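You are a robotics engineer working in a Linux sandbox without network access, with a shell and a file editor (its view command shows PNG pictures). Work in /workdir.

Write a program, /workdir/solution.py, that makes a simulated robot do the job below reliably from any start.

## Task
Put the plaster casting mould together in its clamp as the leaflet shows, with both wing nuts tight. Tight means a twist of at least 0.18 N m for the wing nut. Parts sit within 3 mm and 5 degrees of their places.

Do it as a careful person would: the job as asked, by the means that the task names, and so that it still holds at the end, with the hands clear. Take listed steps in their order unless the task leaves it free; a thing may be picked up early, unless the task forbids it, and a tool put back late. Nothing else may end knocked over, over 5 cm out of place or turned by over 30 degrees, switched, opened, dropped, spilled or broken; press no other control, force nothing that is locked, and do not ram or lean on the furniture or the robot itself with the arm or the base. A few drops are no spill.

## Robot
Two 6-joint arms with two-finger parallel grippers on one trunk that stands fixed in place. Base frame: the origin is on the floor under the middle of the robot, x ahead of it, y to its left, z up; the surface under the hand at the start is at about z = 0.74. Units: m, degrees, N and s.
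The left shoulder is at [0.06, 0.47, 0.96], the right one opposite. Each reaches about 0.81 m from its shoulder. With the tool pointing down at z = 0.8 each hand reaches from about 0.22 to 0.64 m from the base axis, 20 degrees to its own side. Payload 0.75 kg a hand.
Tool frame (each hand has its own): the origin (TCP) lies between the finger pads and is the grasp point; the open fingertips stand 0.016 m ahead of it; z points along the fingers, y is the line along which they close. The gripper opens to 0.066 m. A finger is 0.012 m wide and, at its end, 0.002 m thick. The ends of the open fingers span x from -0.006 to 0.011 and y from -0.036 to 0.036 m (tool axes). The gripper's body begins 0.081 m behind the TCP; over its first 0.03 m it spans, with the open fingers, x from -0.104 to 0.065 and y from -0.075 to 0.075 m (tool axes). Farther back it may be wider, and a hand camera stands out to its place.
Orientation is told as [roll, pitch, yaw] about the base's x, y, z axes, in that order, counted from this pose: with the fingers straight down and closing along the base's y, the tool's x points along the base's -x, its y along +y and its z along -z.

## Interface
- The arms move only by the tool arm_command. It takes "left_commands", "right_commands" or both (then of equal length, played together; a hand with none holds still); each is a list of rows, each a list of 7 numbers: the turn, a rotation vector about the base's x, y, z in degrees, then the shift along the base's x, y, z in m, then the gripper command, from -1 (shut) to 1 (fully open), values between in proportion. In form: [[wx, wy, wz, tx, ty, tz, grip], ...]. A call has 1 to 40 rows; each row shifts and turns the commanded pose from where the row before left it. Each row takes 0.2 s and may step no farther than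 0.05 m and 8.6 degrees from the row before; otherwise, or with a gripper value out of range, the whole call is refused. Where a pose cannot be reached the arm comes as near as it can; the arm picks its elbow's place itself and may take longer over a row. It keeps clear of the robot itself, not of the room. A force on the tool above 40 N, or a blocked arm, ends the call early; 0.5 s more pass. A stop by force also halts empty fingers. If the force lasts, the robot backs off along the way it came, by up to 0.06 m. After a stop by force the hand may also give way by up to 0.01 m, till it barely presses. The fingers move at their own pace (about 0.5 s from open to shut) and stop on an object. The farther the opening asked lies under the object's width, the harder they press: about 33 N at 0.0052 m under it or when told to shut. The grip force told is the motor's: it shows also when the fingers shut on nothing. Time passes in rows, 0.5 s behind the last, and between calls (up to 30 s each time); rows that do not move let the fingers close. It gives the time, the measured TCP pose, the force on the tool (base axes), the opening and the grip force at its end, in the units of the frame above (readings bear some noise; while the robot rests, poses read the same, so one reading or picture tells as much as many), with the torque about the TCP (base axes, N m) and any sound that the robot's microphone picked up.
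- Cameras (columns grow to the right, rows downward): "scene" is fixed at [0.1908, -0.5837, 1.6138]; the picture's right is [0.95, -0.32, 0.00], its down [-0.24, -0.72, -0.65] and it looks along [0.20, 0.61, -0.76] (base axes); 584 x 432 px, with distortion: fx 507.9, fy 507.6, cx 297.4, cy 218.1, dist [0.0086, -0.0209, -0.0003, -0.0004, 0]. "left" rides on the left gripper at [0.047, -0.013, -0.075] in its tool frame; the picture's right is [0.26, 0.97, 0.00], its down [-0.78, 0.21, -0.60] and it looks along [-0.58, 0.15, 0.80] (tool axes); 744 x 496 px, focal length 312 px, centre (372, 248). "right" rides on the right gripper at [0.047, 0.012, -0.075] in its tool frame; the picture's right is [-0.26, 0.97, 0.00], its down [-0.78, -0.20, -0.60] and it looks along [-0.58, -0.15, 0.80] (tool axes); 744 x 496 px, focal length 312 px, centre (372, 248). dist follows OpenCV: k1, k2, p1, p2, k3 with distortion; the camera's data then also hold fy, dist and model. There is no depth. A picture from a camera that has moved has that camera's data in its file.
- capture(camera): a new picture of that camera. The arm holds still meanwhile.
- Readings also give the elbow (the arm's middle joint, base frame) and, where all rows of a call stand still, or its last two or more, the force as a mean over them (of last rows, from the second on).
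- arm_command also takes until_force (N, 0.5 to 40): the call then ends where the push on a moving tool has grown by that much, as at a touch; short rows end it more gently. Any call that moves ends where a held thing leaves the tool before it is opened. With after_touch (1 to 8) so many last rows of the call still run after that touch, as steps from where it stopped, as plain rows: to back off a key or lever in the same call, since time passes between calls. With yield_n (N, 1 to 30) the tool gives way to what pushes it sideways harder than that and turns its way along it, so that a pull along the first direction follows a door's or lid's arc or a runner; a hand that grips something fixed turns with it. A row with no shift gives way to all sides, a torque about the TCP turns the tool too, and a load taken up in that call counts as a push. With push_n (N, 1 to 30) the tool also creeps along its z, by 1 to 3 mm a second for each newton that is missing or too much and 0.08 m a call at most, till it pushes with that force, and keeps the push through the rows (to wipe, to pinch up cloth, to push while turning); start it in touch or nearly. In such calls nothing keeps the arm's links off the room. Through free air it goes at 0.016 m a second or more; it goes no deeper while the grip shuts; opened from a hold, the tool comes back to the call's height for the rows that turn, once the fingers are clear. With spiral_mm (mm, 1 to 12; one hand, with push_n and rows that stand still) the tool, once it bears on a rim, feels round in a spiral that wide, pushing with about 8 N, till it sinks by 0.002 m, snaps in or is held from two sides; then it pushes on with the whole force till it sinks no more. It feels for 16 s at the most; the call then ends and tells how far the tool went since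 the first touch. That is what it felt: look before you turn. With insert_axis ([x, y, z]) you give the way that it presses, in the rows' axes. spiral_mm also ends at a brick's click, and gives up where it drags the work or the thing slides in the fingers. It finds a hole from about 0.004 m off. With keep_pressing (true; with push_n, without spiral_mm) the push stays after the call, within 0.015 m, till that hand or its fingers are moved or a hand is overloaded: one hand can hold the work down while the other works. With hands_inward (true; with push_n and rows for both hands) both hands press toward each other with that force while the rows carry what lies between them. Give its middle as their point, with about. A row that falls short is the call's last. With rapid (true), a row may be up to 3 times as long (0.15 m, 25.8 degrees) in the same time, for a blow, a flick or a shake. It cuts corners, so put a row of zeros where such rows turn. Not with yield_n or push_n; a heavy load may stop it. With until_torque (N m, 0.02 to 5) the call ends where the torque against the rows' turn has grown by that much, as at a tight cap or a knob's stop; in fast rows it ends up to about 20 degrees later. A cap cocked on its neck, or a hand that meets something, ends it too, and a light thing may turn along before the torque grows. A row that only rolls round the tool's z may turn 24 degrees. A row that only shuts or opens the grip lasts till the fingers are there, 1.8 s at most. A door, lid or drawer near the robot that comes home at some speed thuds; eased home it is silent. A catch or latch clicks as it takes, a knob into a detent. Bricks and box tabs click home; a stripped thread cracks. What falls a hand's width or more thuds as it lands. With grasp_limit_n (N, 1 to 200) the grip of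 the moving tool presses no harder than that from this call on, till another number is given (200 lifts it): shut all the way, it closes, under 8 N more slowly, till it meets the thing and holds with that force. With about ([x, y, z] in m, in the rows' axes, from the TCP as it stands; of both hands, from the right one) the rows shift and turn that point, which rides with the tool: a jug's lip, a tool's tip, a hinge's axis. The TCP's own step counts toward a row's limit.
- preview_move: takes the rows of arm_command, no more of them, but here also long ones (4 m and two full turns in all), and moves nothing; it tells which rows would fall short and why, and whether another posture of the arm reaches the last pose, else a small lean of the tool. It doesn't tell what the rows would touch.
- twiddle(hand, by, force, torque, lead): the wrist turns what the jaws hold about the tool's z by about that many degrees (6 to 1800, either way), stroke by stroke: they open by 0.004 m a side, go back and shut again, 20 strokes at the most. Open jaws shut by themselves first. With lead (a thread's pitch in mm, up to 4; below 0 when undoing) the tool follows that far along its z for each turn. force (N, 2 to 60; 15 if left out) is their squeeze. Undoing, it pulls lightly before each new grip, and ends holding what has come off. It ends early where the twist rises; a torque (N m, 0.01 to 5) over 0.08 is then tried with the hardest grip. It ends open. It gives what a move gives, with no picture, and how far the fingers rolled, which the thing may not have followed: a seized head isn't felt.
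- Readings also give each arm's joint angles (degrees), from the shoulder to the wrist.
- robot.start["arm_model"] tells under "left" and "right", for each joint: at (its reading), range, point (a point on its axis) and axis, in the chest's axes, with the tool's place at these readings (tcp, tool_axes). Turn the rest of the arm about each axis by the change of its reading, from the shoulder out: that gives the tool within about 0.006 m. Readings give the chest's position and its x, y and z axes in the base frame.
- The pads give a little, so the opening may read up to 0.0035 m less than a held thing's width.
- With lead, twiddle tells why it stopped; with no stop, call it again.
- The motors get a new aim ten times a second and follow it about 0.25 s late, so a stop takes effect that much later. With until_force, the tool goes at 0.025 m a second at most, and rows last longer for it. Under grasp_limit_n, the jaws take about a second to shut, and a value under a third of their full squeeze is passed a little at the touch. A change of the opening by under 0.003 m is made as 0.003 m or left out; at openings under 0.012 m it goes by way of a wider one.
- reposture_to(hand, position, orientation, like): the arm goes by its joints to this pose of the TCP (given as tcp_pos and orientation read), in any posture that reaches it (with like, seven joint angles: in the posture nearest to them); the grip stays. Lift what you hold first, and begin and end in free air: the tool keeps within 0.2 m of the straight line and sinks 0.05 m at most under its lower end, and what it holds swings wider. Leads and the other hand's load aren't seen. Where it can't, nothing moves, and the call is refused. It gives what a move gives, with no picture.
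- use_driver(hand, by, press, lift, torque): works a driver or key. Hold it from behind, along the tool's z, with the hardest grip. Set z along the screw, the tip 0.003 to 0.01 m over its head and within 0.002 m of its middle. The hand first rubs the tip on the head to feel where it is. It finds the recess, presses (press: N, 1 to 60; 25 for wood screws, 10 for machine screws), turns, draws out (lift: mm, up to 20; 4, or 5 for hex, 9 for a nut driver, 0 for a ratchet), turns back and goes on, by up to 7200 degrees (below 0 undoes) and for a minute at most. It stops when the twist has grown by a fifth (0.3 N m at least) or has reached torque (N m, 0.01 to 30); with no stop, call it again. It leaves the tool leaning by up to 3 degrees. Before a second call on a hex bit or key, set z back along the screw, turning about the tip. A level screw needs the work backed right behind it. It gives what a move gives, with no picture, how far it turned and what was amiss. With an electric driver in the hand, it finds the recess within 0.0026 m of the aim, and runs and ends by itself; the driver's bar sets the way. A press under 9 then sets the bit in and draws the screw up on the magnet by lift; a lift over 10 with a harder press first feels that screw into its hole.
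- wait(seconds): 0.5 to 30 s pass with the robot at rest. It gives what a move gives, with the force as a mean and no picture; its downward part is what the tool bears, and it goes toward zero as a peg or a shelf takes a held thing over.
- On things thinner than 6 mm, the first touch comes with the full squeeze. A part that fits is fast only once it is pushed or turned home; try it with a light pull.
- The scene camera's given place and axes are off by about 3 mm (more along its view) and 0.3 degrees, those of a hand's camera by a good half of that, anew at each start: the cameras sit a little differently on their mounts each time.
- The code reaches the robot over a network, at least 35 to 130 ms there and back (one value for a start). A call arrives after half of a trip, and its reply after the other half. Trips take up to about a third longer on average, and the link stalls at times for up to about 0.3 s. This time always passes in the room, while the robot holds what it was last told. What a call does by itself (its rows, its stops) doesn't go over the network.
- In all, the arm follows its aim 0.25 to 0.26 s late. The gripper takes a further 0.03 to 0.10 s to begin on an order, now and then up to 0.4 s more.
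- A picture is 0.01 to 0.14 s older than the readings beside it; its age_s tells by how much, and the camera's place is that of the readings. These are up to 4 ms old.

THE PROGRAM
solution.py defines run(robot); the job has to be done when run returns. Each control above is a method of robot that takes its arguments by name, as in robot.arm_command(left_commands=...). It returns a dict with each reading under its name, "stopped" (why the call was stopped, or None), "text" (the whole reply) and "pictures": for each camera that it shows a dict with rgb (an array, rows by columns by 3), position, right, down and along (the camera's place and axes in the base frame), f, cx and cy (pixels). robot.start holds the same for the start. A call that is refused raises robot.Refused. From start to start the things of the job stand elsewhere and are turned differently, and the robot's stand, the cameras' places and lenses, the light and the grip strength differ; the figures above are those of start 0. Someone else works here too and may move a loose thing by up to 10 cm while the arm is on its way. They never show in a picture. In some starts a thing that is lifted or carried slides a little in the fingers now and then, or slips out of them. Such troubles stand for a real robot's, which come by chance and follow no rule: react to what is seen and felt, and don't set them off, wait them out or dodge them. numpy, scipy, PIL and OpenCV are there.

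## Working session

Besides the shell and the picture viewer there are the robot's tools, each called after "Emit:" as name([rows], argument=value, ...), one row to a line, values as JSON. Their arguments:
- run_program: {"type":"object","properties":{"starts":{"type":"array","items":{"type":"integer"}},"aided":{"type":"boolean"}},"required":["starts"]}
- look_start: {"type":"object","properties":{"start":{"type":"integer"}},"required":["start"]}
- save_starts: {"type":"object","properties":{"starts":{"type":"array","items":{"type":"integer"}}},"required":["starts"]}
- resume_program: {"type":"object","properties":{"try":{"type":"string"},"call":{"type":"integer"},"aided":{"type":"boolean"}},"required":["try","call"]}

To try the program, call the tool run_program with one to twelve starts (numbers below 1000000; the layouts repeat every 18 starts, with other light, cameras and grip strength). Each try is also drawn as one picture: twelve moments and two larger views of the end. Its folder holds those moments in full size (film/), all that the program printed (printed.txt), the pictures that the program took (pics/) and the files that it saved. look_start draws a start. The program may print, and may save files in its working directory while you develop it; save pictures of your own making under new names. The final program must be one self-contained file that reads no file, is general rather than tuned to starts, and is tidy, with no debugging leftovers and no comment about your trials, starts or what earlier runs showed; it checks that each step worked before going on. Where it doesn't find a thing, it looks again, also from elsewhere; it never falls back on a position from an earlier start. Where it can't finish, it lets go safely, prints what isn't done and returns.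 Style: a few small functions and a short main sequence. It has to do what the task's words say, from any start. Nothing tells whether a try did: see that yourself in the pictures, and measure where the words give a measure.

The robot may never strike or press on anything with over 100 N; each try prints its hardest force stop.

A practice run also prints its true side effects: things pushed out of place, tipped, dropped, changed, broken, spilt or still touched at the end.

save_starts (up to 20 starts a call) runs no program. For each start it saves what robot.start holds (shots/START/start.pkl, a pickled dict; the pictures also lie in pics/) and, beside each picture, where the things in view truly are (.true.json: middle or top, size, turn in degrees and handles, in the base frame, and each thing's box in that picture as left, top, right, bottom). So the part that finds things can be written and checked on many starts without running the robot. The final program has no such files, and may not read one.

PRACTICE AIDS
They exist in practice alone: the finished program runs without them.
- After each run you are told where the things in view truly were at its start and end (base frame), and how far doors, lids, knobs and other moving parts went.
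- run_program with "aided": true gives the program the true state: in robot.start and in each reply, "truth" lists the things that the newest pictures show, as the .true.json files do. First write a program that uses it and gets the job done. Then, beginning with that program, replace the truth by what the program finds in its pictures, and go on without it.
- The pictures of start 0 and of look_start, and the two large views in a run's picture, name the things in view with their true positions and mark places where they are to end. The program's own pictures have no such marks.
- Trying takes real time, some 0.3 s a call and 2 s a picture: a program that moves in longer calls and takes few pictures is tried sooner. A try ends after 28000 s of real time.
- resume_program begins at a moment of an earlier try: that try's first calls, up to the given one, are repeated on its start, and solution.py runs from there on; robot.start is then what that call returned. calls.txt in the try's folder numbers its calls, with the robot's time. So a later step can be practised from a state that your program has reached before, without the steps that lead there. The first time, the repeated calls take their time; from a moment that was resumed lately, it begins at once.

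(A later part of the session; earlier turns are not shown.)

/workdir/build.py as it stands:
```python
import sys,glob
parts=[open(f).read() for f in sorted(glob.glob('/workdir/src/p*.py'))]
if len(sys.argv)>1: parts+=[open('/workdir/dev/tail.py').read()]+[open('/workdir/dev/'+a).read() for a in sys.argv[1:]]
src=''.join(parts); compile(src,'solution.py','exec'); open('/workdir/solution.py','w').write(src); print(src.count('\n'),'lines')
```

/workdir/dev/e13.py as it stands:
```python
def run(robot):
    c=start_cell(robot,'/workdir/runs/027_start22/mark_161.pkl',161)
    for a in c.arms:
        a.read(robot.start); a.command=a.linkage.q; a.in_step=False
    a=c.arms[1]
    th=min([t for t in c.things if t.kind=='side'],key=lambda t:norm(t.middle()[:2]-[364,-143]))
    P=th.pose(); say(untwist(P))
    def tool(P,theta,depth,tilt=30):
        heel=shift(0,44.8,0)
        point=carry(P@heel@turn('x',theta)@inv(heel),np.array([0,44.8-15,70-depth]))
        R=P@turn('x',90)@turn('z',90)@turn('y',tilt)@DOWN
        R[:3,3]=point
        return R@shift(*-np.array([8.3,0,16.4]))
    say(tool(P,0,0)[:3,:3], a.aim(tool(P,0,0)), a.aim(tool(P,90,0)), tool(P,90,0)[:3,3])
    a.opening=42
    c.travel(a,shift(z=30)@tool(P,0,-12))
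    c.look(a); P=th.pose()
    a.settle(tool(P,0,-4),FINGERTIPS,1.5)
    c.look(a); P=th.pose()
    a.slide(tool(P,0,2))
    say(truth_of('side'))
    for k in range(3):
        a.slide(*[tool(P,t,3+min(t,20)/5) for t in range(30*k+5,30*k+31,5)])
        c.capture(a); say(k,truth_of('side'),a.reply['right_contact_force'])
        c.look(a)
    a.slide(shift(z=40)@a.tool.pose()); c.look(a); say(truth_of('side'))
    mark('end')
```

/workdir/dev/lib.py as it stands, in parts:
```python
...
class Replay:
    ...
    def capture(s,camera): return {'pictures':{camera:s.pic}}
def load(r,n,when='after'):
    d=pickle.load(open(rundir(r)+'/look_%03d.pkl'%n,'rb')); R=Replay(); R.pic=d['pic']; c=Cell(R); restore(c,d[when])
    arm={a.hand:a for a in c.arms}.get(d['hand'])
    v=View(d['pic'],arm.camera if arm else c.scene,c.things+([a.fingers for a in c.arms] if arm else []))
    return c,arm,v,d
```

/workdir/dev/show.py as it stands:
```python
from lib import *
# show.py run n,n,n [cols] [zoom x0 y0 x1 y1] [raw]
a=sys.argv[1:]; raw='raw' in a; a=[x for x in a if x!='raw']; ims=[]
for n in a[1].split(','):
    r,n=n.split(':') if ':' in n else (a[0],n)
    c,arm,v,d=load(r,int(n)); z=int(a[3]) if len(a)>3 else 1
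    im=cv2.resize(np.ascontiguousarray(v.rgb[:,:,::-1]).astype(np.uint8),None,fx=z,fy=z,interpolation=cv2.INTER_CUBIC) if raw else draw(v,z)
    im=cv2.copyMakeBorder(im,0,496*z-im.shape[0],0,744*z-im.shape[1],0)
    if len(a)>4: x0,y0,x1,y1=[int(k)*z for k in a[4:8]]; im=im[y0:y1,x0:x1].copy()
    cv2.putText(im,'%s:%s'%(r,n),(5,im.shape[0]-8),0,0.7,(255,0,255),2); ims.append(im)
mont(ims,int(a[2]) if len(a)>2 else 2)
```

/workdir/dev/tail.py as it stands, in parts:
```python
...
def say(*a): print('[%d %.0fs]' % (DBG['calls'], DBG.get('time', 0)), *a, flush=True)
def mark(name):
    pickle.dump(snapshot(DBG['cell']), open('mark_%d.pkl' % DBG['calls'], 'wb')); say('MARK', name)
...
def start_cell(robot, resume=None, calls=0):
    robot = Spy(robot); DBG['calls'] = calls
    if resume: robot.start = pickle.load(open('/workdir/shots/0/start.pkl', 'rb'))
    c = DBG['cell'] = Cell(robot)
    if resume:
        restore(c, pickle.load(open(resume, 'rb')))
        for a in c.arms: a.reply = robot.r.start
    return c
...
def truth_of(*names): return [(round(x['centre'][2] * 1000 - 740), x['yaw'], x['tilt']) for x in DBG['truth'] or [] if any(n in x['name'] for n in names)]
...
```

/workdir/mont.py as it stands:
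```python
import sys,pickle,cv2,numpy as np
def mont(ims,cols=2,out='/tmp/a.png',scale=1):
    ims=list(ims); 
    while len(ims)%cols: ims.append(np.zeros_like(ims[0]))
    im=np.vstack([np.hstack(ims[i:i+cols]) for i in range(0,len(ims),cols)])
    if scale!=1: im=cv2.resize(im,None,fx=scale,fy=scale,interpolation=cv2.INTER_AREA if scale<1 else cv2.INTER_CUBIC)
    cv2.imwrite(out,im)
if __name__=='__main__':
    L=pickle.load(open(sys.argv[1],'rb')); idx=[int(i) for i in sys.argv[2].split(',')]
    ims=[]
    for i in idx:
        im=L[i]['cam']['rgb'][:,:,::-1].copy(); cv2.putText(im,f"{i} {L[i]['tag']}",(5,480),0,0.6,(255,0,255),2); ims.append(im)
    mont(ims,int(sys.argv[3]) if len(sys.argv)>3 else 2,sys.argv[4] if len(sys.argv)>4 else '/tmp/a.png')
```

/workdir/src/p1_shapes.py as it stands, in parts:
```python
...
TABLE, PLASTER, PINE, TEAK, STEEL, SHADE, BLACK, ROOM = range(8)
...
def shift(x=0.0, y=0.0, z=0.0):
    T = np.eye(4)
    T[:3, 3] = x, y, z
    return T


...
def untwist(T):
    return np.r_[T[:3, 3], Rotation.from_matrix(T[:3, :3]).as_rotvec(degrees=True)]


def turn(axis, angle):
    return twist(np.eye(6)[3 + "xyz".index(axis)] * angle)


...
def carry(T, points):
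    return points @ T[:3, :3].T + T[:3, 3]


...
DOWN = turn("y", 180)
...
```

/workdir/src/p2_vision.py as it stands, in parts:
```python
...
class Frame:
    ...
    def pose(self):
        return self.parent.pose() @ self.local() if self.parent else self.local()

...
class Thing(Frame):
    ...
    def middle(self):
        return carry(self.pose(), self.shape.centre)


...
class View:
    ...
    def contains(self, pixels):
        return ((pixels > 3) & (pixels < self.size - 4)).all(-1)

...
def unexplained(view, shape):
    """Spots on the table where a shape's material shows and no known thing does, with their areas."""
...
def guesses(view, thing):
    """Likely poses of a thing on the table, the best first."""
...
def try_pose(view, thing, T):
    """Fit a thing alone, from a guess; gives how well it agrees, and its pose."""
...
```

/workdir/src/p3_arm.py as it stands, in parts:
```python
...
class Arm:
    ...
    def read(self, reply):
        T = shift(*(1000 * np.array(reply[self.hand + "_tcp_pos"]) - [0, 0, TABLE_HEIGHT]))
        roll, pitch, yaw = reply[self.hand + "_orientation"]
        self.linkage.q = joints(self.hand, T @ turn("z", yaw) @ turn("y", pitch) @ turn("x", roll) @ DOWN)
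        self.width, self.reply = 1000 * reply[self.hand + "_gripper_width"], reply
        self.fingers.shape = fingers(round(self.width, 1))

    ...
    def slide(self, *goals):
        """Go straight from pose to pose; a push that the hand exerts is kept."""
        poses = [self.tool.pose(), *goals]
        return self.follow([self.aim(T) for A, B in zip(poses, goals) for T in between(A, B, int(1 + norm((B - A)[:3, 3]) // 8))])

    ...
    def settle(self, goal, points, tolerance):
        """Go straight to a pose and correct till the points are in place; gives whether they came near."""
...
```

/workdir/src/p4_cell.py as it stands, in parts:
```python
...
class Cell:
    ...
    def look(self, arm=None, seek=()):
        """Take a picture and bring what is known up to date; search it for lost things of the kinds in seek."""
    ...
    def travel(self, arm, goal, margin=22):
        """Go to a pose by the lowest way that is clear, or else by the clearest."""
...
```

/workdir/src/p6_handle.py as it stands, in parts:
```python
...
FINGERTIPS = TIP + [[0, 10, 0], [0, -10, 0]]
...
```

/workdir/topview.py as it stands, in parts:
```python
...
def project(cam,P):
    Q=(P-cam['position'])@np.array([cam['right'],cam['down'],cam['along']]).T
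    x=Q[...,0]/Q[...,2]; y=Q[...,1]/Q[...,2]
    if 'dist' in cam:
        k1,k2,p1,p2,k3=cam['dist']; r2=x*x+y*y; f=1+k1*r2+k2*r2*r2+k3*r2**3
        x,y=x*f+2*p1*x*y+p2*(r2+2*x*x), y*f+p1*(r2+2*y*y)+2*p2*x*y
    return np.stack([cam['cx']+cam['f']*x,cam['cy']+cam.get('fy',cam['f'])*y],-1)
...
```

Emit:
resume_program(try="027_start22", call=161, aided=true)

```text
start 22: the program ran to its end; ended at 345 s after 15 calls; force stops 0; side effects: none; picture: runs/028_start22/film.png
truly, at the start (base frame, m): mould foot middle [0.351, 0.371, 0.754], turned -149.0 degrees; mould side middle [0.571, -0.103, 0.775], turned 55.0 degrees; mould side middle [0.397, 0.222, 0.775], turned -6.0 degrees; mould side middle [0.486, 0.025, 0.775], turned 168.0 degrees; mould side middle [0.385, -0.091, 0.775], turned 62.0 degrees; pouring collar middle [0.39, 0.63, 0.751], turned -61.0 degrees; clamp bar middle [0.683, 0.358, 0.746], turned 83.0 degrees; wing nut middle [0.692, 0.111, 0.75], turned 162.0 degrees; wing nut middle [0.405, 0.107, 0.75], turned 135.0 degrees
truly, at the end (base frame, m): mould foot middle [0.535, 0.249, 0.772], turned -180.0 degrees; mould side middle [0.571, -0.103, 0.775], turned 55.0 degrees; mould side middle [0.535, 0.279, 0.807], turned 180.0 degrees; mould side middle [0.565, 0.249, 0.807], turned 90.0 degrees; mould side middle [0.376, -0.142, 0.755], turned -1.0 degrees; pouring collar middle [0.39, 0.63, 0.751], turned -61.0 degrees; clamp bar middle [0.683, 0.358, 0.746], turned 83.0 degrees; wing nut middle [0.319, 0.002, 0.75], turned -148.0 degrees; wing nut middle [0.405, 0.107, 0.75], turned 135.0 degrees
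[148 0s] fit 1.0 [ 362.1 -143.4    1.1    1.2   -4.3    0.4]
[148 0s] 0 0 [ 0.1  0.  -1. ] local z of tool z 0.00 0.22082085555894015 [ 48.  33. 101.  -5.  44. -39.]
[148 0s] 0 30 [ 0.1 -0.5 -0.9] local z of tool z -0.50 0.1172973392865061 [ 56.  50.  74. -21.  81. -25.]
[148 0s] 0 45 [ 0.1 -0.7 -0.7] local z of tool z -0.71 0.12651279449725766 [ 59.  61.  57. -26. 100. -25.]
[148 0s] 0 -30 [ 0.1  0.5 -0.9] local z of tool z 0.50 1.752013934797799 [  37.   29.  118.   65.   25. -115.]
[148 0s] 0 -45 [ 0.   0.7 -0.7] local z of tool z 0.71 3.2210920758079316 [  30.   33.  123.   96.   38. -151.]
[148 0s] 180 0 [ 0.1  0.  -1. ] local z of tool z -0.00 1.5711427100957587 [ 48.  32. 102.  -5.  43. 140.]
[148 0s] 180 30 [ 0.1  0.5 -0.9] local z of tool z 0.50 1.2172747711908998 [ 36.  29. 119.  67.  26.  62.]
[148 0s] 180 45 [ 0.   0.7 -0.7] local z of tool z 0.71 1.41599163738918 [ 30.  33. 123.  96.  39.  27.]
[148 0s] 180 -30 [ 0.1 -0.5 -0.9] local z of tool z -0.50 2.1159158460535687 [ 56.  48.  76. -21.  80. 155.]
[148 0s] 180 -45 [ 0.1 -0.7 -0.7] local z of tool z -0.71 2.1355647039797114 [ 58.  60.  59. -26.  99. 155.]
[151 334s] score 0.8260869383811951
[153 336s]   settle 2 calls miss [-1.  -0.5  0.1] max 1.1 q [ 47.  33.  96.  -3.  52. -42.]
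[154 336s] score 0.8558558821678162
[157 340s]   settle 3 calls miss [ 0.  -0.2 -0.3] max 0.2 q [ 47.  35.  96.  -2.  49. -44.]
[158 340s] look 1 right le79 si86 nu97 nu85 jump [ 0.1 -1.  -0.1 -0.1 -0.1  0. ] 0.5s
[159 342s] w 0.0 20.2
[160 342s] look 2 right le79 si?32 nu66 jump [ 0.3 -1.  -1.1 -0.   0.1  0.1] 1.7s
[161 345s] w 0.0 20.3
[162 345s] look 3 right le79 si100 si100 nu83 jump [-0.4 -1.9 -2.3  0.1  0.4 -0.9] 0.6s
[162 345s] [(35, 55.0, 0), (67, 180.0, 0), (67, 90.0, 0), (15, -1.0, 90)]
[162 345s] MARK end
```

```bash
cd /workdir; python build.py e13.py
```

```text
1581 lines
```

Emit:
resume_program(try="027_start22", call=161, aided=true)

```text
start 22: the program ran to its end; ended at 355 s after 19 calls; force stops 0; side effects: none; picture: runs/029_start22/film.png
truly, at the start (base frame, m): mould foot middle [0.351, 0.371, 0.754], turned -149.0 degrees; mould side middle [0.571, -0.103, 0.775], turned 55.0 degrees; mould side middle [0.397, 0.222, 0.775], turned -6.0 degrees; mould side middle [0.486, 0.025, 0.775], turned 168.0 degrees; mould side middle [0.385, -0.091, 0.775], turned 62.0 degrees; pouring collar middle [0.39, 0.63, 0.751], turned -61.0 degrees; clamp bar middle [0.683, 0.358, 0.746], turned 83.0 degrees; wing nut middle [0.692, 0.111, 0.75], turned 162.0 degrees; wing nut middle [0.405, 0.107, 0.75], turned 135.0 degrees
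truly, at the end (base frame, m): mould foot middle [0.535, 0.249, 0.772], turned -180.0 degrees; mould side middle [0.571, -0.103, 0.775], turned 55.0 degrees; mould side middle [0.535, 0.279, 0.807], turned 180.0 degrees; mould side middle [0.565, 0.249, 0.807], turned 90.0 degrees; mould side middle [0.365, -0.139, 0.755], turned 0.0 degrees; pouring collar middle [0.39, 0.63, 0.751], turned -61.0 degrees; clamp bar middle [0.683, 0.358, 0.746], turned 83.0 degrees; wing nut middle [0.319, 0.002, 0.75], turned -148.0 degrees; wing nut middle [0.405, 0.107, 0.75], turned 135.0 degrees
[161 0s] [ 363.2 -108.3   45.4   -1.2  126.7 -126.9]
[161 0s] [[-0.   1.  -0. ]
 [ 0.9  0.   0.5]
 [ 0.5 -0.  -0.9]] [ 29.7  28.9 119.6  58.8  31.4  66.3] [ 40.4  26.5 107.7  42.3  35.   95.5] [ 363.3 -108.6   80.6]
[165 342s] look 1 right le79 si98 jump [ 1.4  1.9  0.9 -0.1  0.  -0.1] 0.2s
[167 344s]   settle 2 calls miss [-0.8 -0.1  1. ] max 0.8 q [ 29.  29. 120.  60.  31.  65.]
[168 344s] look 2 right le79 si91 jump [ 1.7 -0.4 -0.6  0.1 -0.  -0. ] 0.3s
[169 345s] [(35, 55.0, 0), (67, 180.0, 0), (67, 90.0, 0), (15, 0.0, 90)]
[171 348s] 0 [(35, 55.0, 0), (67, 180.0, 0), (67, 90.0, 0), (15, 0.0, 90)] [-1.7, -1.4, -3.0]
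[172 348s] look 3 right le79 si100 jump [ 0.9  4.2  1.4 -0.2 -0.1 -0. ] 0.2s
[174 350s] 1 [(35, 55.0, 0), (67, 180.0, 0), (67, 90.0, 0), (15, 0.0, 90)] [-3.3, -4.1, 2.1]
[175 350s] look 4 right le79 si100 jump [ 0.2  2.3  0.9 -0.2 -0.  -0.3] 0.2s
[177 352s] 2 [(35, 55.0, 0), (67, 180.0, 0), (67, 90.0, 0), (15, 0.0, 90)] [-3.4, -3.8, 1.9]
[178 352s] look 5 right le79 si100 nu89 jump [ 1.   1.8 -1.8  0.2  0.   0. ] 0.3s
[180 354s] look 6 right le79 si100 nu90 jump [ 1.1  0.  -1.1 -0.  -0.  -0.1] 0.3s
[180 354s] [(35, 55.0, 0), (67, 180.0, 0), (67, 90.0, 0), (15, 0.0, 90)]
[180 354s] MARK end
```

```bash
cd /workdir; cat > dev/e13.py <<'EOF'
def run(robot):
    c=start_cell(robot,'/workdir/runs/027_start22/mark_161.pkl',161)
    for a in c.arms:
        a.read(robot.start); a.command=a.linkage.q; a.in_step=False
    a=c.arms[1]
    th=min([t for t in c.things if t.kind=='side'],key=lambda t:norm(t.middle()[:2]-[364,-143]))
    P=th.pose(); say(untwist(P))
    def tool(P,theta,depth,tilt=30):
        heel=shift(0,44.8,0)
        point=carry(P@heel@turn('x',theta)@inv(heel),np.array([0,44.8-8,70-depth]))
        R=P@turn('x',90)@turn('z',90)@turn('y',tilt)@DOWN
        R[:3,3]=point
        return R@shift(*-np.array([8.3,0,16.4]))
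    a.opening=42
    c.travel(a,shift(z=30)@tool(P,0,-12))
    c.look(a); P=th.pose()
    a.settle(tool(P,0,-4),FINGERTIPS,1.5)
    c.look(a); P=th.pose()
    a.slide(tool(P,0,2))
    say(truth_of('side'))
    for k in range(5):
        a.slide(shift(0,6,4)@a.tool.pose())
        c.capture(a); say(k,truth_of('side'),a.reply['right_contact_force'],carry(a.tool.pose(),np.array([8.3,0,16.4])))
        c.look(a)
    mark('end')
EOF
python build.py e13.py
```

```text
1579 lines
```

Emit:
resume_program(try="027_start22", call=161, aided=true)

```text
start 22: the program ran to its end; ended at 358 s after 23 calls; force stops 0; side effects: none; picture: runs/030_start22/film.png
truly, at the start (base frame, m): mould foot middle [0.351, 0.371, 0.754], turned -149.0 degrees; mould side middle [0.571, -0.103, 0.775], turned 55.0 degrees; mould side middle [0.397, 0.222, 0.775], turned -6.0 degrees; mould side middle [0.486, 0.025, 0.775], turned 168.0 degrees; mould side middle [0.385, -0.091, 0.775], turned 62.0 degrees; pouring collar middle [0.39, 0.63, 0.751], turned -61.0 degrees; clamp bar middle [0.683, 0.358, 0.746], turned 83.0 degrees; wing nut middle [0.692, 0.111, 0.75], turned 162.0 degrees; wing nut middle [0.405, 0.107, 0.75], turned 135.0 degrees
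truly, at the end (base frame, m): mould foot middle [0.535, 0.249, 0.772], turned -180.0 degrees; mould side middle [0.571, -0.103, 0.775], turned 55.0 degrees; mould side middle [0.535, 0.279, 0.807], turned 180.0 degrees; mould side middle [0.565, 0.249, 0.807], turned 90.0 degrees; mould side middle [0.364, -0.122, 0.755], turned 0.0 degrees; pouring collar middle [0.39, 0.63, 0.751], turned -61.0 degrees; clamp bar middle [0.683, 0.358, 0.746], turned 83.0 degrees; wing nut middle [0.319, 0.002, 0.75], turned -148.0 degrees; wing nut middle [0.405, 0.107, 0.75], turned 135.0 degrees
[161 0s] [ 363.2 -108.3   45.4   -1.2  126.7 -126.9]
[165 342s] look 1 right le79 si99 jump [ 1.7  1.9  1.2 -0.1  0.  -0.1] 0.2s
[167 344s]   settle 2 calls miss [0.2 0.5 0.8] max 0.8 q [ 29.  30. 120.  62.  30.  64.]
[168 344s] look 2 right le79 si68 jump [ 1.5 -0.3 -0.5  0.1 -0.1  0. ] 0.2s
[169 346s] [(35, 55.0, 0), (67, 180.0, 0), (67, 90.0, 0), (15, 0.0, 90)]
[171 346s] 0 [(35, 55.0, 0), (67, 180.0, 0), (67, 90.0, 0), (15, 0.0, 90)] [-0.8, -1.2, -3.8] [ 368.  -169.7   12.5]
[172 346s] look 3 right le79 si65 jump [-0.1  0.4  0.4 -0.1 -0.  -0.1] 0.2s
[174 348s] 1 [(35, 55.0, 0), (67, 180.0, 0), (67, 90.0, 0), (15, 1.0, 90)] [-0.9, -0.8, -3.6] [ 367.2 -164.7   15.5]
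[175 348s] look 4 right le79 si?34 jump [ 0.4 -0.4 -0.5  0.   0.  -0. ] 2.2s
[177 351s] 2 [(35, 55.0, 0), (67, 180.0, 0), (67, 90.0, 0), (15, 1.0, 90)] [0.1, -1.1, -4.6] [ 367.  -158.1   19.8]
[178 351s] look 5 right le79 si?22 jump [-0.  -0.1 -0.   0.   0.  -0. ] 2.0s
[180 354s] 3 [(35, 55.0, 0), (67, 180.0, 0), (67, 90.0, 0), (15, 0.0, 90)] [-0.6, -0.9, -4.9] [ 366.5 -152.    24.3]
[181 354s] look 6 right le79 si?12 jump [-0.   0.  -0.1  0.   0.  -0. ] 2.1s
[183 357s] 4 [(35, 55.0, 0), (67, 180.0, 0), (67, 90.0, 0), (15, 0.0, 90)] [-0.3, -1.1, -4.0] [ 366.6 -145.8   28.6]
[184 357s] look 7 right le79 si?9 jump [ 0.1 -0.  -0.1  0.   0.  -0. ] 2.6s
[184 357s] MARK end
```

```bash
cd /workdir/dev; grep "look" ../runs/025_start25/printed.txt | head -22 | cut -c1-150; ls ../runs/025_start25 | tail -30 | tr '\n' ' '; python show.py 25.25 1,8,9,10,11,12 2
```

```text
[5 7s] look 1 scene cl80 le80 fo100 co100 ba94 si100 si98 si91 si94 nu? nu?  20.5s
[7 31s] look 2 left cl93 le80 ba96 si96 si93 nu? nu? jump [-4.   0.6 -0.9 -1.5 -0.8  2.6] 2.5s
[9 36s] look 3 left cl90 le80 fo94 co99 nu? nu? jump [-0.   1.   2.3  0.1 -0.3 -0.1] 2.5s
[11 42s] look 4 left cl91 le80 si98 si95 si83 si91 nu? nu? jump [-0.3 -0.9 -2.   0.2  0.2  0.2] 1.8s
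[14 51s] look 5 right cl93 le80 fo100 ba95 si95 nu? nu? jump [-3.2  0.1 -1.3  0.8 -0.9 -1. ] 2.6s
[16 56s] look 6 right cl94 le80 co89 ba86 nu? nu? jump [ 1.5  0.6 -0.5 -0.1 -0.1 -0. ] 3.1s
[18 63s] look 7 right cl96 le80 ba94 si99 si99 nu? nu? jump [ 1.  -0.5 -1.   0.   0.1  0.1] 1.0s
[20 68s] look 8 scene cl82 le80 fo100 co100 ba94 si100 si98 si93 si94 nu? nu?  4.4s
[22 76s] look 9 right cl87 le80 ba95 si99 si100 si91 si98 nu? nu? jump [-0.5  0.9  1.2  0.  -0.1  0.1] 2.3s
[24 80s] look 10 right cl74 le80 si97 si84 nu97 nu? jump [ 0.3 -0.1 -0.3 -0.1 -0.1  0. ] 2.7s
[26 86s] look 11 right le80 si100 si97 nu? jump [-0.2 -1.3 -0.   0.  -0.1  0. ] 0.9s
[28 90s] look 12 right le80 nu? jump [-0.3  0.1 -0.4 -0.1  0.1  0. ] 0.8s
[31 98s] look 13 left cl90 le80 fo100 co98 ba99 si98 si100 si99 nu81 nu? jump [ 0.7 -0.3  1.4 -0.  -0.4 -0.1] 3.2s
[33 104s] look 14 left cl93 le80 ba87 si90 nu? jump [ 1.4 -0.5 -0.4  0.   0.   0.2] 1.3s
[35 109s] look 15 left cl90 le80 fo100 co99 ba96 nu? jump [-0.1 -1.3  0.4 -0.  -0.  -0. ] 2.2s
[37 115s] look 16 left cl87 le80 co100 ba92 nu? jump [ 2.9  0.1  0.6  0.1 -0.3  0. ] 1.5s
[39 120s] look 17 left le80 co99 ba100 nu? jump [-1.5 -0.1  0.7 -0.   0.3  0.1] 0.8s
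[41 124s] look 18 left le80 co95 ba99 nu? jump [ 0.4  0.9 -1.8 -0.  -0.1  0. ] 1.0s
[44 135s] look 19 left cl83 le80 fo100 nu83 nu? jump [-1.9 -1.2  1.2  0.  -0.1 -0.3] 0.5s
[46 137s] look 20 left cl67 le80 fo100 nu? jump [-0.2 -1.1 -0.8  0.1 -0.1  0. ] 0.4s
[55 145s] look 21 left cl52 le80 fo84 nu? jump [-0.4  0.  -0.9 -0.  -0.2 -0.1] 0.5s
[59 159s] look 22 left cl92 le80 fo71 nu? jump [ 3.5 -3.   0.5  0.5  0.1 -0.1] 0.5s
look_081.pkl look_082.pkl look_083.pkl look_084.pkl look_085.pkl look_086.pkl look_087.pkl look_088.pkl look_091.pkl look_093.pkl look_095.pkl look_097.pkl look_110.pkl look_145.pkl mark_103.pkl mark_135.pkl mark_158.pkl mark_186.pkl mark_217.pkl mark_237.pkl mark_270.pkl mark_306.pkl mark_329.pkl mark_364.pkl mark_397.pkl mark_41.pkl mark_422.pkl mark_83.pkl printed.txt solution.py 
```

View /tmp/a.png

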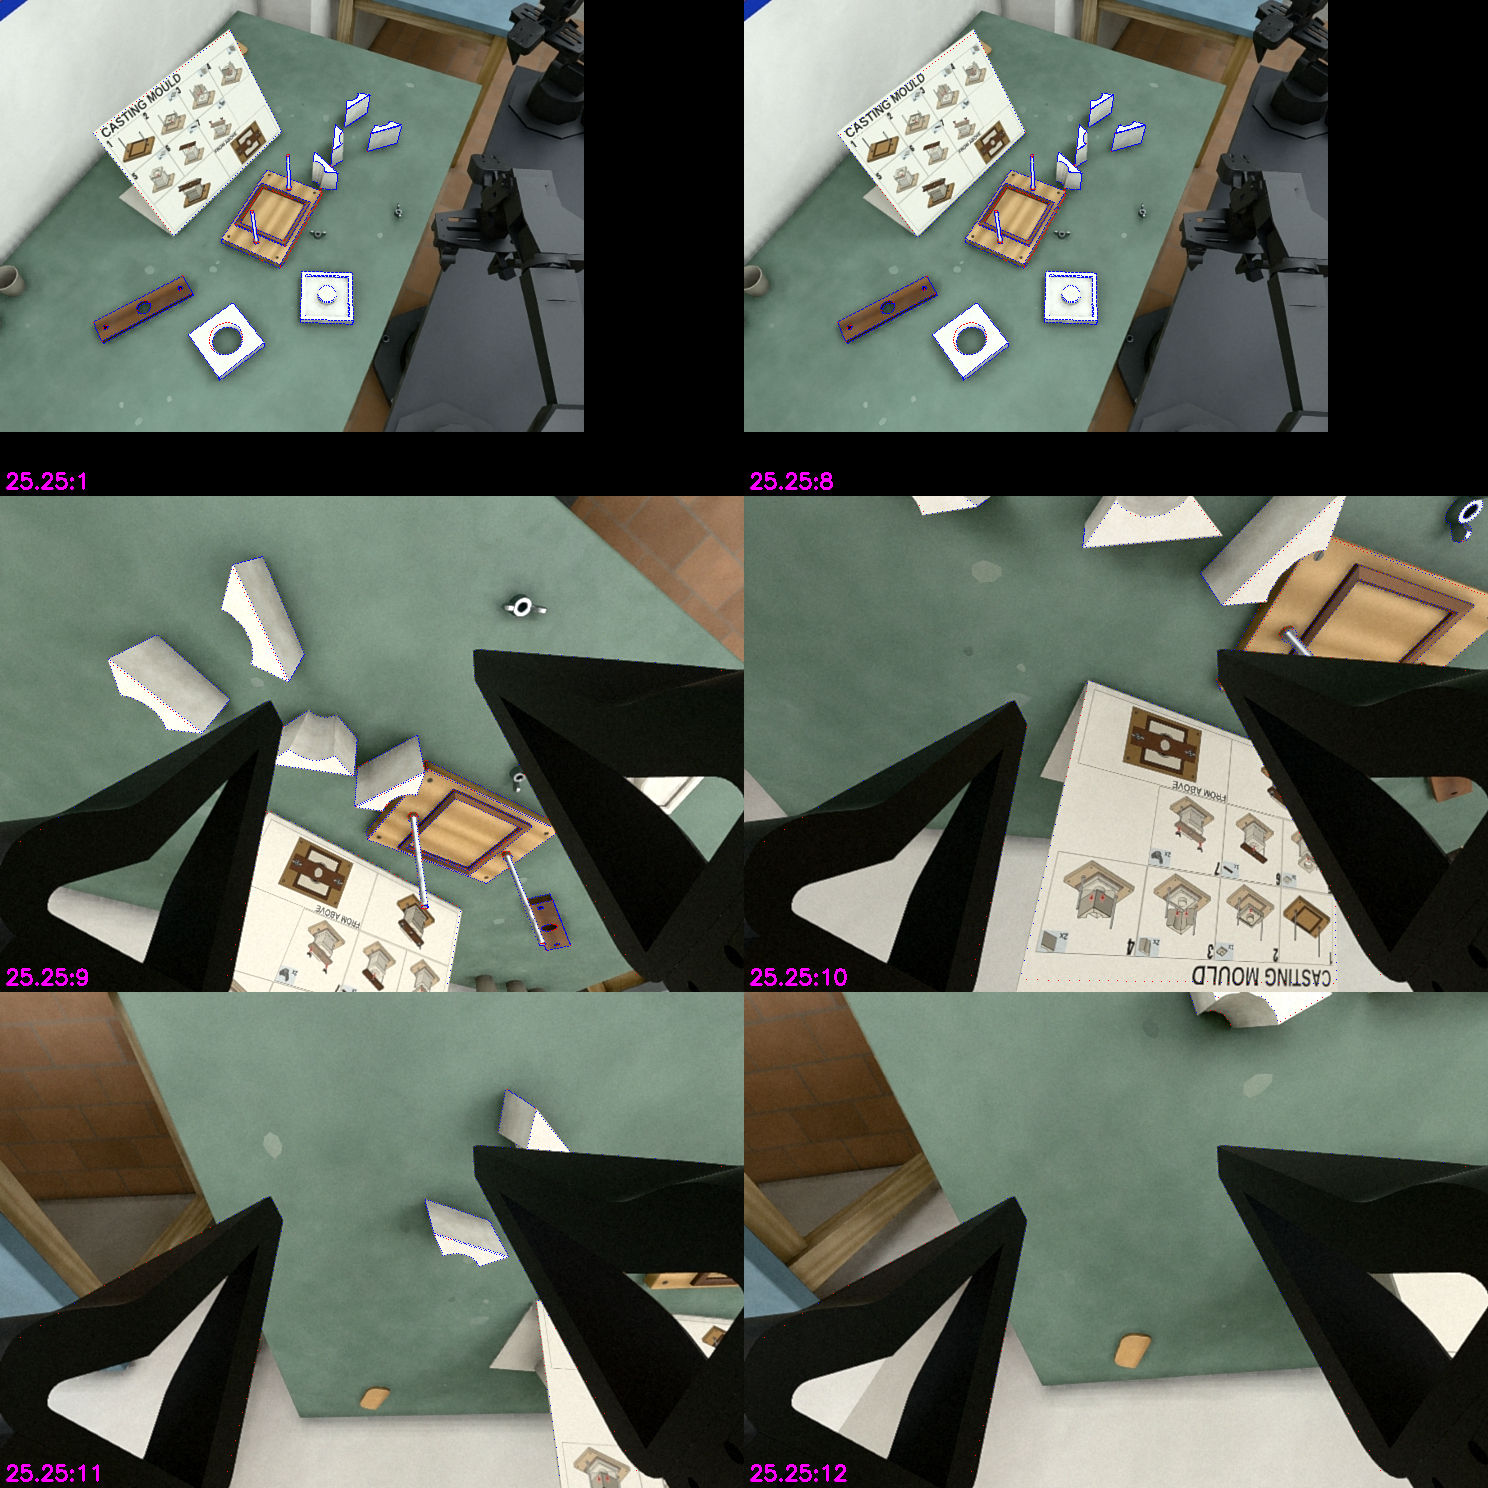

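```bash
cd /workdir/dev; cat > t16.py <<'EOF'
from lib import *
ims=[]
for r,n,xy in (('25.25',8,(314,-46)),('25.25',9,(314,-46)),('25.25',13,(314,-46)),('25.25',4,(314,-46))):
    c,arm,v,d=load(r,n)
    nut=[t for t in c.things if t.kind=='nut' and t.lost][0]
    sp,ar=unexplained(v,nut.shape); near=norm(sp-xy,axis=1)<30
    G=guesses(v,nut); print(n,'area',ar[near].sum(),len(G))
    for T in G:
        if norm(T[:2,3]-xy)<30:
            s,P=try_pose(v,nut,T); print('  ',s,untwist(P))
    p=v.project(np.array([*xy,5.])).astype(int); print(p)
    if not v.contains(p): continue
    crop=lambda im: cv2.resize(np.ascontiguousarray(cv2.getRectSubPix(im.astype(np.uint8),(60,60),tuple(map(float,p)))),None,fx=6,fy=6,interpolation=cv2.INTER_NEAREST)
    ims+=[crop(v.rgb[...,::-1]),crop(255*v.stuff[...,[SHADE,TABLE,STEEL]])]
mont(ims,4)
EOF
python t16.py
```

```text
8 area 273.4793450648353 20
   0.5873061538886288 [314.7 -49.    0.    0.   -0.   25.5]
   0.5951218239290678 [314.4 -49.    0.   -0.    0.   20.8]
   0.5973753462054726 [314.7 -49.4   0.    0.   -0.   28.4]
[397 213]
9 area 334.049569329121 3
   0.5561881796095163 [312.7 -48.    0.   -0.   -0.   25.1]
   0.5574426897118433 [312.8 -48.    0.   -0.   -0.   25.2]
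   0.288436184124567 [312.8 -48.    0.   -0.   -0.  174. ]
[520 111]
13 area 0.0 7
[194 145]
4 area 0.0 3
[ 20 198]
```

View /tmp/a.png

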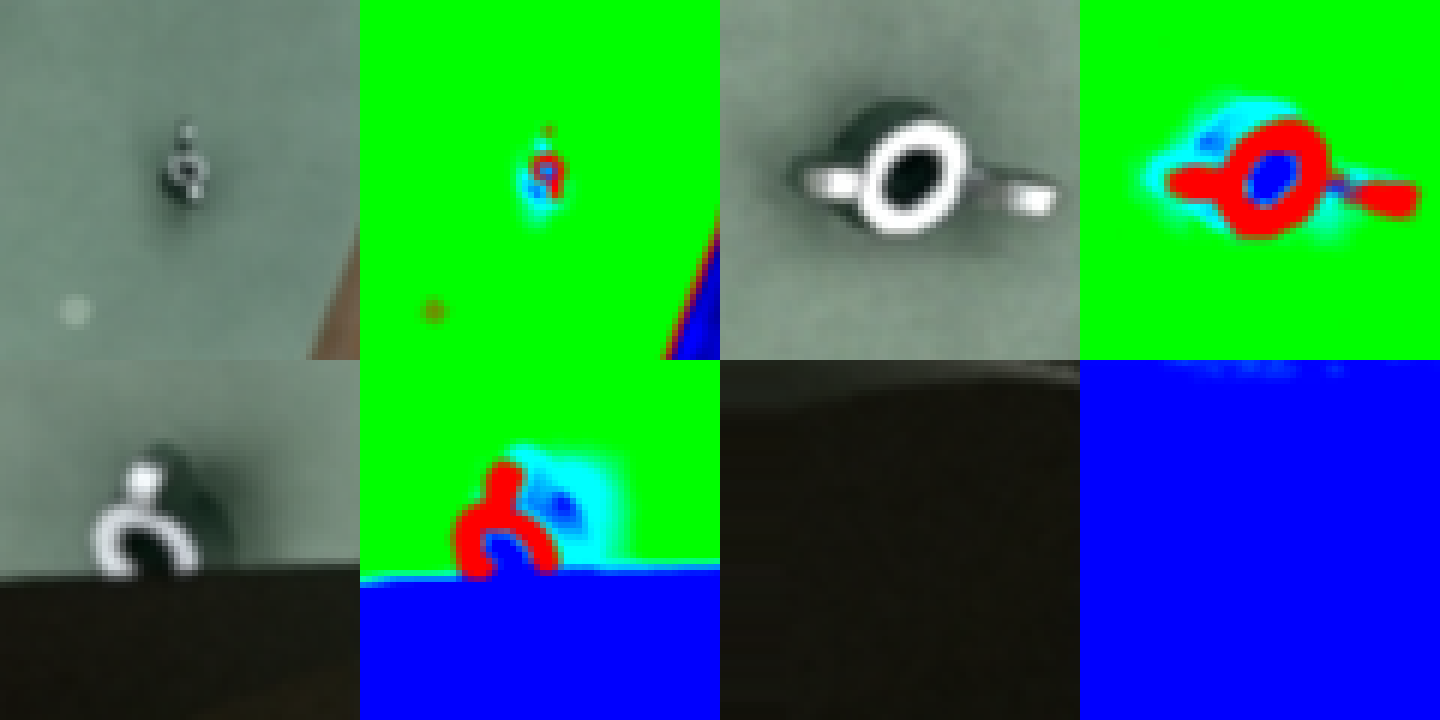

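```bash
cd /workdir/runs; awk '/^\[4(4[5-9]|[5-9][0-9]) /||/^\[5[0-2][0-9] /' 025_start21/printed.txt | sed 's/  */ /g' | grep -v "look" | cut -c1-200; echo; awk '/^\[3([2-4][0-9]) /' 025_start34/printed.txt | sed 's/  */ /g' | cut -c1-200
```

```text
[445 917s] held w 38.9 sc 0.8810547590255737 [11.1 0.1 21. -0.8 39.5 -0.7] err [ 0.2 2.2 -0.2]
[445 917s] PICK nut right t-40 s0 l0 w38 w 38.9 in hand [-1.3 -0.2 -1.1 -1. -0.5 -0.4] score 0.88
[445 917s] PLACE nut left wing nut [ 0. 85. 137.8 0. 0. 45. ] cost 0.0
[450 930s] held w 38.9 sc 0.5822961330413818 [11.1 0.1 21. -0.9 39.2 -0.7] off [ 0.2 -1.2 23.6] rot [ 0.4 -0.2 -0.1] err [-0.2 1.4 1.5]
[451 935s] settle 1 calls miss [-0.3 0.2 -2.9] max 1.1 q [48. 49. 48. -4. 44. 6.]
[453 935s] held w 38.9 sc 0.6027960032224655 [11.1 0.1 21. -0.8 39.2 -0.6] off [ 1. -1.3 18.5] rot [ 0.1 -0.2 -0.2] err [-0.5 1.3 0.5]
[457 943s] settle 4 calls miss [-0.1 -0.2 0.6] max 0.4 q [48. 50. 48. -4. 43. 6.]
[460 944s] held w 38.9 sc 0.47715793550014496 [11. 0. 21.2 -0.3 39.3 -0.2] off [0.8 0.6 8. ] rot [ 0.3 -0.5 -0.4] err [0.3 1.2 0.9]
[463 951s] held w 38.9 sc 0.44229426234960556 [11.1 0. 21.2 -0.6 39.9 -0.4] off [1.9 1.7 7.5] rot [ 0.2 -0.2 0.6] err [0.4 1.3 0.4]
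[464 965s] STOPPED stopped in row 2 (right hand): it sank and bears again, or is held from two sides; the commanded pose is now the measured one
[466 965s] held w 38.9 sc 0.23429900407791138 [11.1 0. 21.2 -0.6 39.9 -0.4] off [ 6.6 6. -0.1] rot [ 1.8 -1.8 0.3] err [ 1.9 2.3 -0.2]
[467 971s] TEXT heard: thud
[470 973s] PLACED nut off [ 0. 0. 0. -0. -0. -45.] score 0.04 UNSEATED
[470 973s] MARK placed
[470 973s] PLAN nut at [ 708.8 -348.1 10.1] right t-40 s0 l0 w19 cost 4.6 seat margin 5 1.1s
[476 991s] settle 1 calls miss [ 1.2 -0.4 2.1] max 1.5 q [ 1. 59. 58. 44. 44. -75.]
[478 993s] settle 1 calls miss [ 0.7 0.3 -0.1] max 0.8 q [ 2. 63. 53. 43. 44. -73.]
[481 996s] held w 17.6 sc 0.7788349390029907 [ 10. -0. 17.2 -27.6 36.4 -72. ] err [ 0.7 1.4 -0.1]
[481 996s] PICK nut right t-40 s0 l0 w19 w 17.6 in hand [-1.5 0.1 -0. -0. 2.5 -0.7] score 0.78
[481 996s] PLACE nut left wing nut [ 0. 85. 137.8 0. 0. 135. ] cost 0.0
[486 1008s] held w 17.6 sc 0.6834267973899841 [ 9.8 -0.2 18.3 -28.4 37.5 -71.9] off [ 5.5 0.1 26.6] rot [-0.8 0.2 -0.1] err [ 0.1 1.9 -0.4]
[487 1015s] settle 1 calls miss [-0.1 0.8 0.9] max 1.1 q [ 44. 48. 54. 18. 38. -25.]
[489 1015s] held w 17.6 sc 0.6360092461109161 [ 9.8 -0.1 18.2 -28.5 36.9 -71.5] off [-0.1 -2.2 14.3] rot [ 0.4 0.6 -0.8] err [0.6 1.4 0.2]
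[491 1022s] settle 2 calls miss [-0.2 -0.8 -0.2] max 0.9 q [ 44. 49. 53. 18. 38. -26.]
[494 1024s] held w 17.6 sc 0.6829385161399841 [ 9.6 -0.1 18.5 -28.8 36.9 -71.5] off [1.9 1.3 7.4] rot [0. 0. 0.2] err [0.5 2. 0.3]
[497 1029s] held w 17.6 sc 0.404287151992321 [ 9.7 -0.3 21.3 -34.4 43.4 -73. ] off [2.1 2.7 4. ] rot [-6.4 2.4 2.9] err [ 1.1 1.5 -1.1]
[500 1035s] held w 17.6 sc 0.08280700817704201 [ 9.7 -0.3 21.3 -34.4 43.4 -73. ] off [2. 1.3 4.1] rot [ 0.6 -0.5 -0.1] err [-0.5 -1.1 0. ]
[504 1042s] held w 17.6 sc 0.3460693694651127 [ 9.4 -0.4 23. -36.6 45.3 -72.5] off [ 2.8 5.1 14.6] rot [-9.4 5.1 3.7] err [ 1.2 1.4 -1.6]
[506 1050s] settle 2 calls miss [1. 1.6 5. ] max 2.6 q [ 44. 42. 70. 35. 18. -42.]
[508 1050s] held w 17.6 sc 0.5842989534139633 [ 10. 0.3 21. -49.3 54.4 -69. ] off [-3. -4.7 11.1] rot [-10.6 10.4 1.7] err [ 1.3 1.8 -0.3]
[512 1059s] settle 4 calls miss [ 0.4 -0.2 -1.2] max 0.8 q [ 44. 42. 81. 141. 14. -149.]
[515 1060s] held w 17.6 sc 0.6500277668237686 [ 9.3 2. 20.5 -50.1 55.5 -67.9] off [-1.9 1.1 7.5] rot [-0.7 1.1 -0.7] err [-0.2 3.8 0.4]
[518 1068s] held w 17.6 sc 0.6509774327278137 [ 9. 0.7 19.7 -46.6 58.7 -70.6] off [ 0.3 -0.1 1.1] rot [-2.3 -4. -0.2] err [0.1 2.9 0.1]
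[522 1075s] PLACED nut off [ 0. 0. 0. -0. -0. -4.6] score 0.90 
[522 1075s] MARK placed
[522 1075s] PLAN nut at [535.5 37.2 147.9] left t-30 s0 l0 w38 cost 4.5 SPOT margin 5 1.6s

[320 628s] look 124 right le80 nu43 jump [ 0.2 0.6 0.1 0. -0.1 -0.1] 0.2s
[320 628s] held w 3.0 sc 0.03005172684788704 [ 15.5 -0.2 20.3 -20.3 31.6 -62.6] err [-10.5 -6. 0.7]
[320 628s] PICK nut right t-35 s0 l0 w19 w 3.0 in hand [ 5.4 -0.3 2. -0.1 0.6 0.2] score 0.03
[320 628s] PLACE nut right wing nut [ 0. -85. 137.8 0. 0. 120. ] cost 0.0
[324 638s] look 125 right cl79 le80 co99 ba62 nu12 nu37 jump [ 1.3 3. -0. 0.1 -0.1 -0. ] 2.0s
[325 638s] look 126 left le80 co69 ba74 nu6 nu87 jump [-0.2 -1. 0.6 0.1 -0.2 0.2] 0.8s
[325 638s] held w 3.0 sc 0.0671935174614191 [ 15.5 -0.2 20.3 -20.3 31.6 -62.6] off [ 1.1 2.4 26.9] rot [-0. -0.2 -0.2] err [ -6.6 -10. 0.8]
[327 646s] settle 2 calls miss [ 2.5 -0.5 0.1] max 2.7 q [51. 50. 44. 3. 50. -7.]
[328 646s] look 127 right cl86 le80 co83 ba46 nu18 jump [ 0.3 0.1 0.6 -0.1 -0. -0.1] 0.8s
[329 646s] look 128 left le80 co97 ba74 nu17 nu83 jump [-0.1 -0.8 -0.9 0.2 0. -0. ] 0.7s
[329 646s] held w 3.0 sc 0.12055656313896179 [ 15.5 -0.2 20.3 -20.3 31.6 -62.6] off [-2.2 1.2 16.2] rot [ 0.1 -0.1 0.4] err [ -6.8 -10.1 1.1]
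[332 654s] settle 3 calls miss [-1.1 0.2 0.8] max 1.2 q [51. 51. 43. 2. 51. -7.]
[334 655s] look 129 right cl90 le80 co96 ba46 nu27 jump [ 1. 0.5 0.8 -0.1 -0.2 -0.1] 0.7s
[335 655s] look 130 left le80 co95 ba68 nu9 nu77 jump [-0.1 -0.7 -0.8 0.2 0.1 -0. ] 0.7s
[335 655s] held w 3.0 sc 0.27763087674975395 [ 9.8 -0.5 17.9 -18.1 30.9 -62.1] off [2.7 5.1 8.6] rot [ 1.2 -2. -1.4] err [-5.3 -7.4 6.5]
[337 663s] look 131 right cl79 le80 co98 ba43 nu53 jump [ 0.7 0.8 0.7 0. -0.1 -0.1] 0.9s
[338 663s] look 132 left le80 co95 ba69 nu7 nu81 jump [-0.2 -0.4 -0.5 0.1 0.1 -0. ] 0.8s
[338 663s] held w 2.7 sc 0.29565126076340675 [ 9.6 0.1 17.8 -19.6 29.2 -61. ] off [-1.7 3.5 11.2] rot [ 2.3 1.3 -0.3] err [-5.1 -8.2 7.2]
[339 677s] STOPPED stopped in row 2 (right hand): it sank and bears again, or is held from two sides; the commanded pose is now the measured one
[340 677s] look 133 right cl78 le80 co86 ba54 nu46 jump [ 0.6 1. 0.9 0.2 -0.1 -0.1] 0.8s
[341 677s] look 134 left le80 co78 ba68 nu5 nu77 jump [ 0.2 -0.7 -1. 0.4 -0.2 0.2] 0.6s
[341 677s] held w 2.7 sc 0.2562874611467123 [ 9.6 0.1 17.8 -19.6 29.2 -61. ] off [-1.5 9.9 1. ] rot [ 3.9 0.3 -0.1] err [-5.1 -8.1 7. ]
[344 685s] look 135 right cl82 le80 fo68 co100 ba62 nu27 jump [ 0.1 0.7 1. 0.2 -0. -0. ] 2.6s
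[345 685s] look 136 left le80 co70 ba65 nu0 nu79 jump [ 0.1 0.4 0.3 0. 0. -0. ] 1.6s
[345 685s] PLACED nut off [ -0. -0. 0. 0. -0. -120.] score 0.00 UNSEATED
[345 685s] MARK placed
[349 699s] look 137 scene cl88 le80 fo70 co96 ba74 nu?35 nu56 1.8s
```

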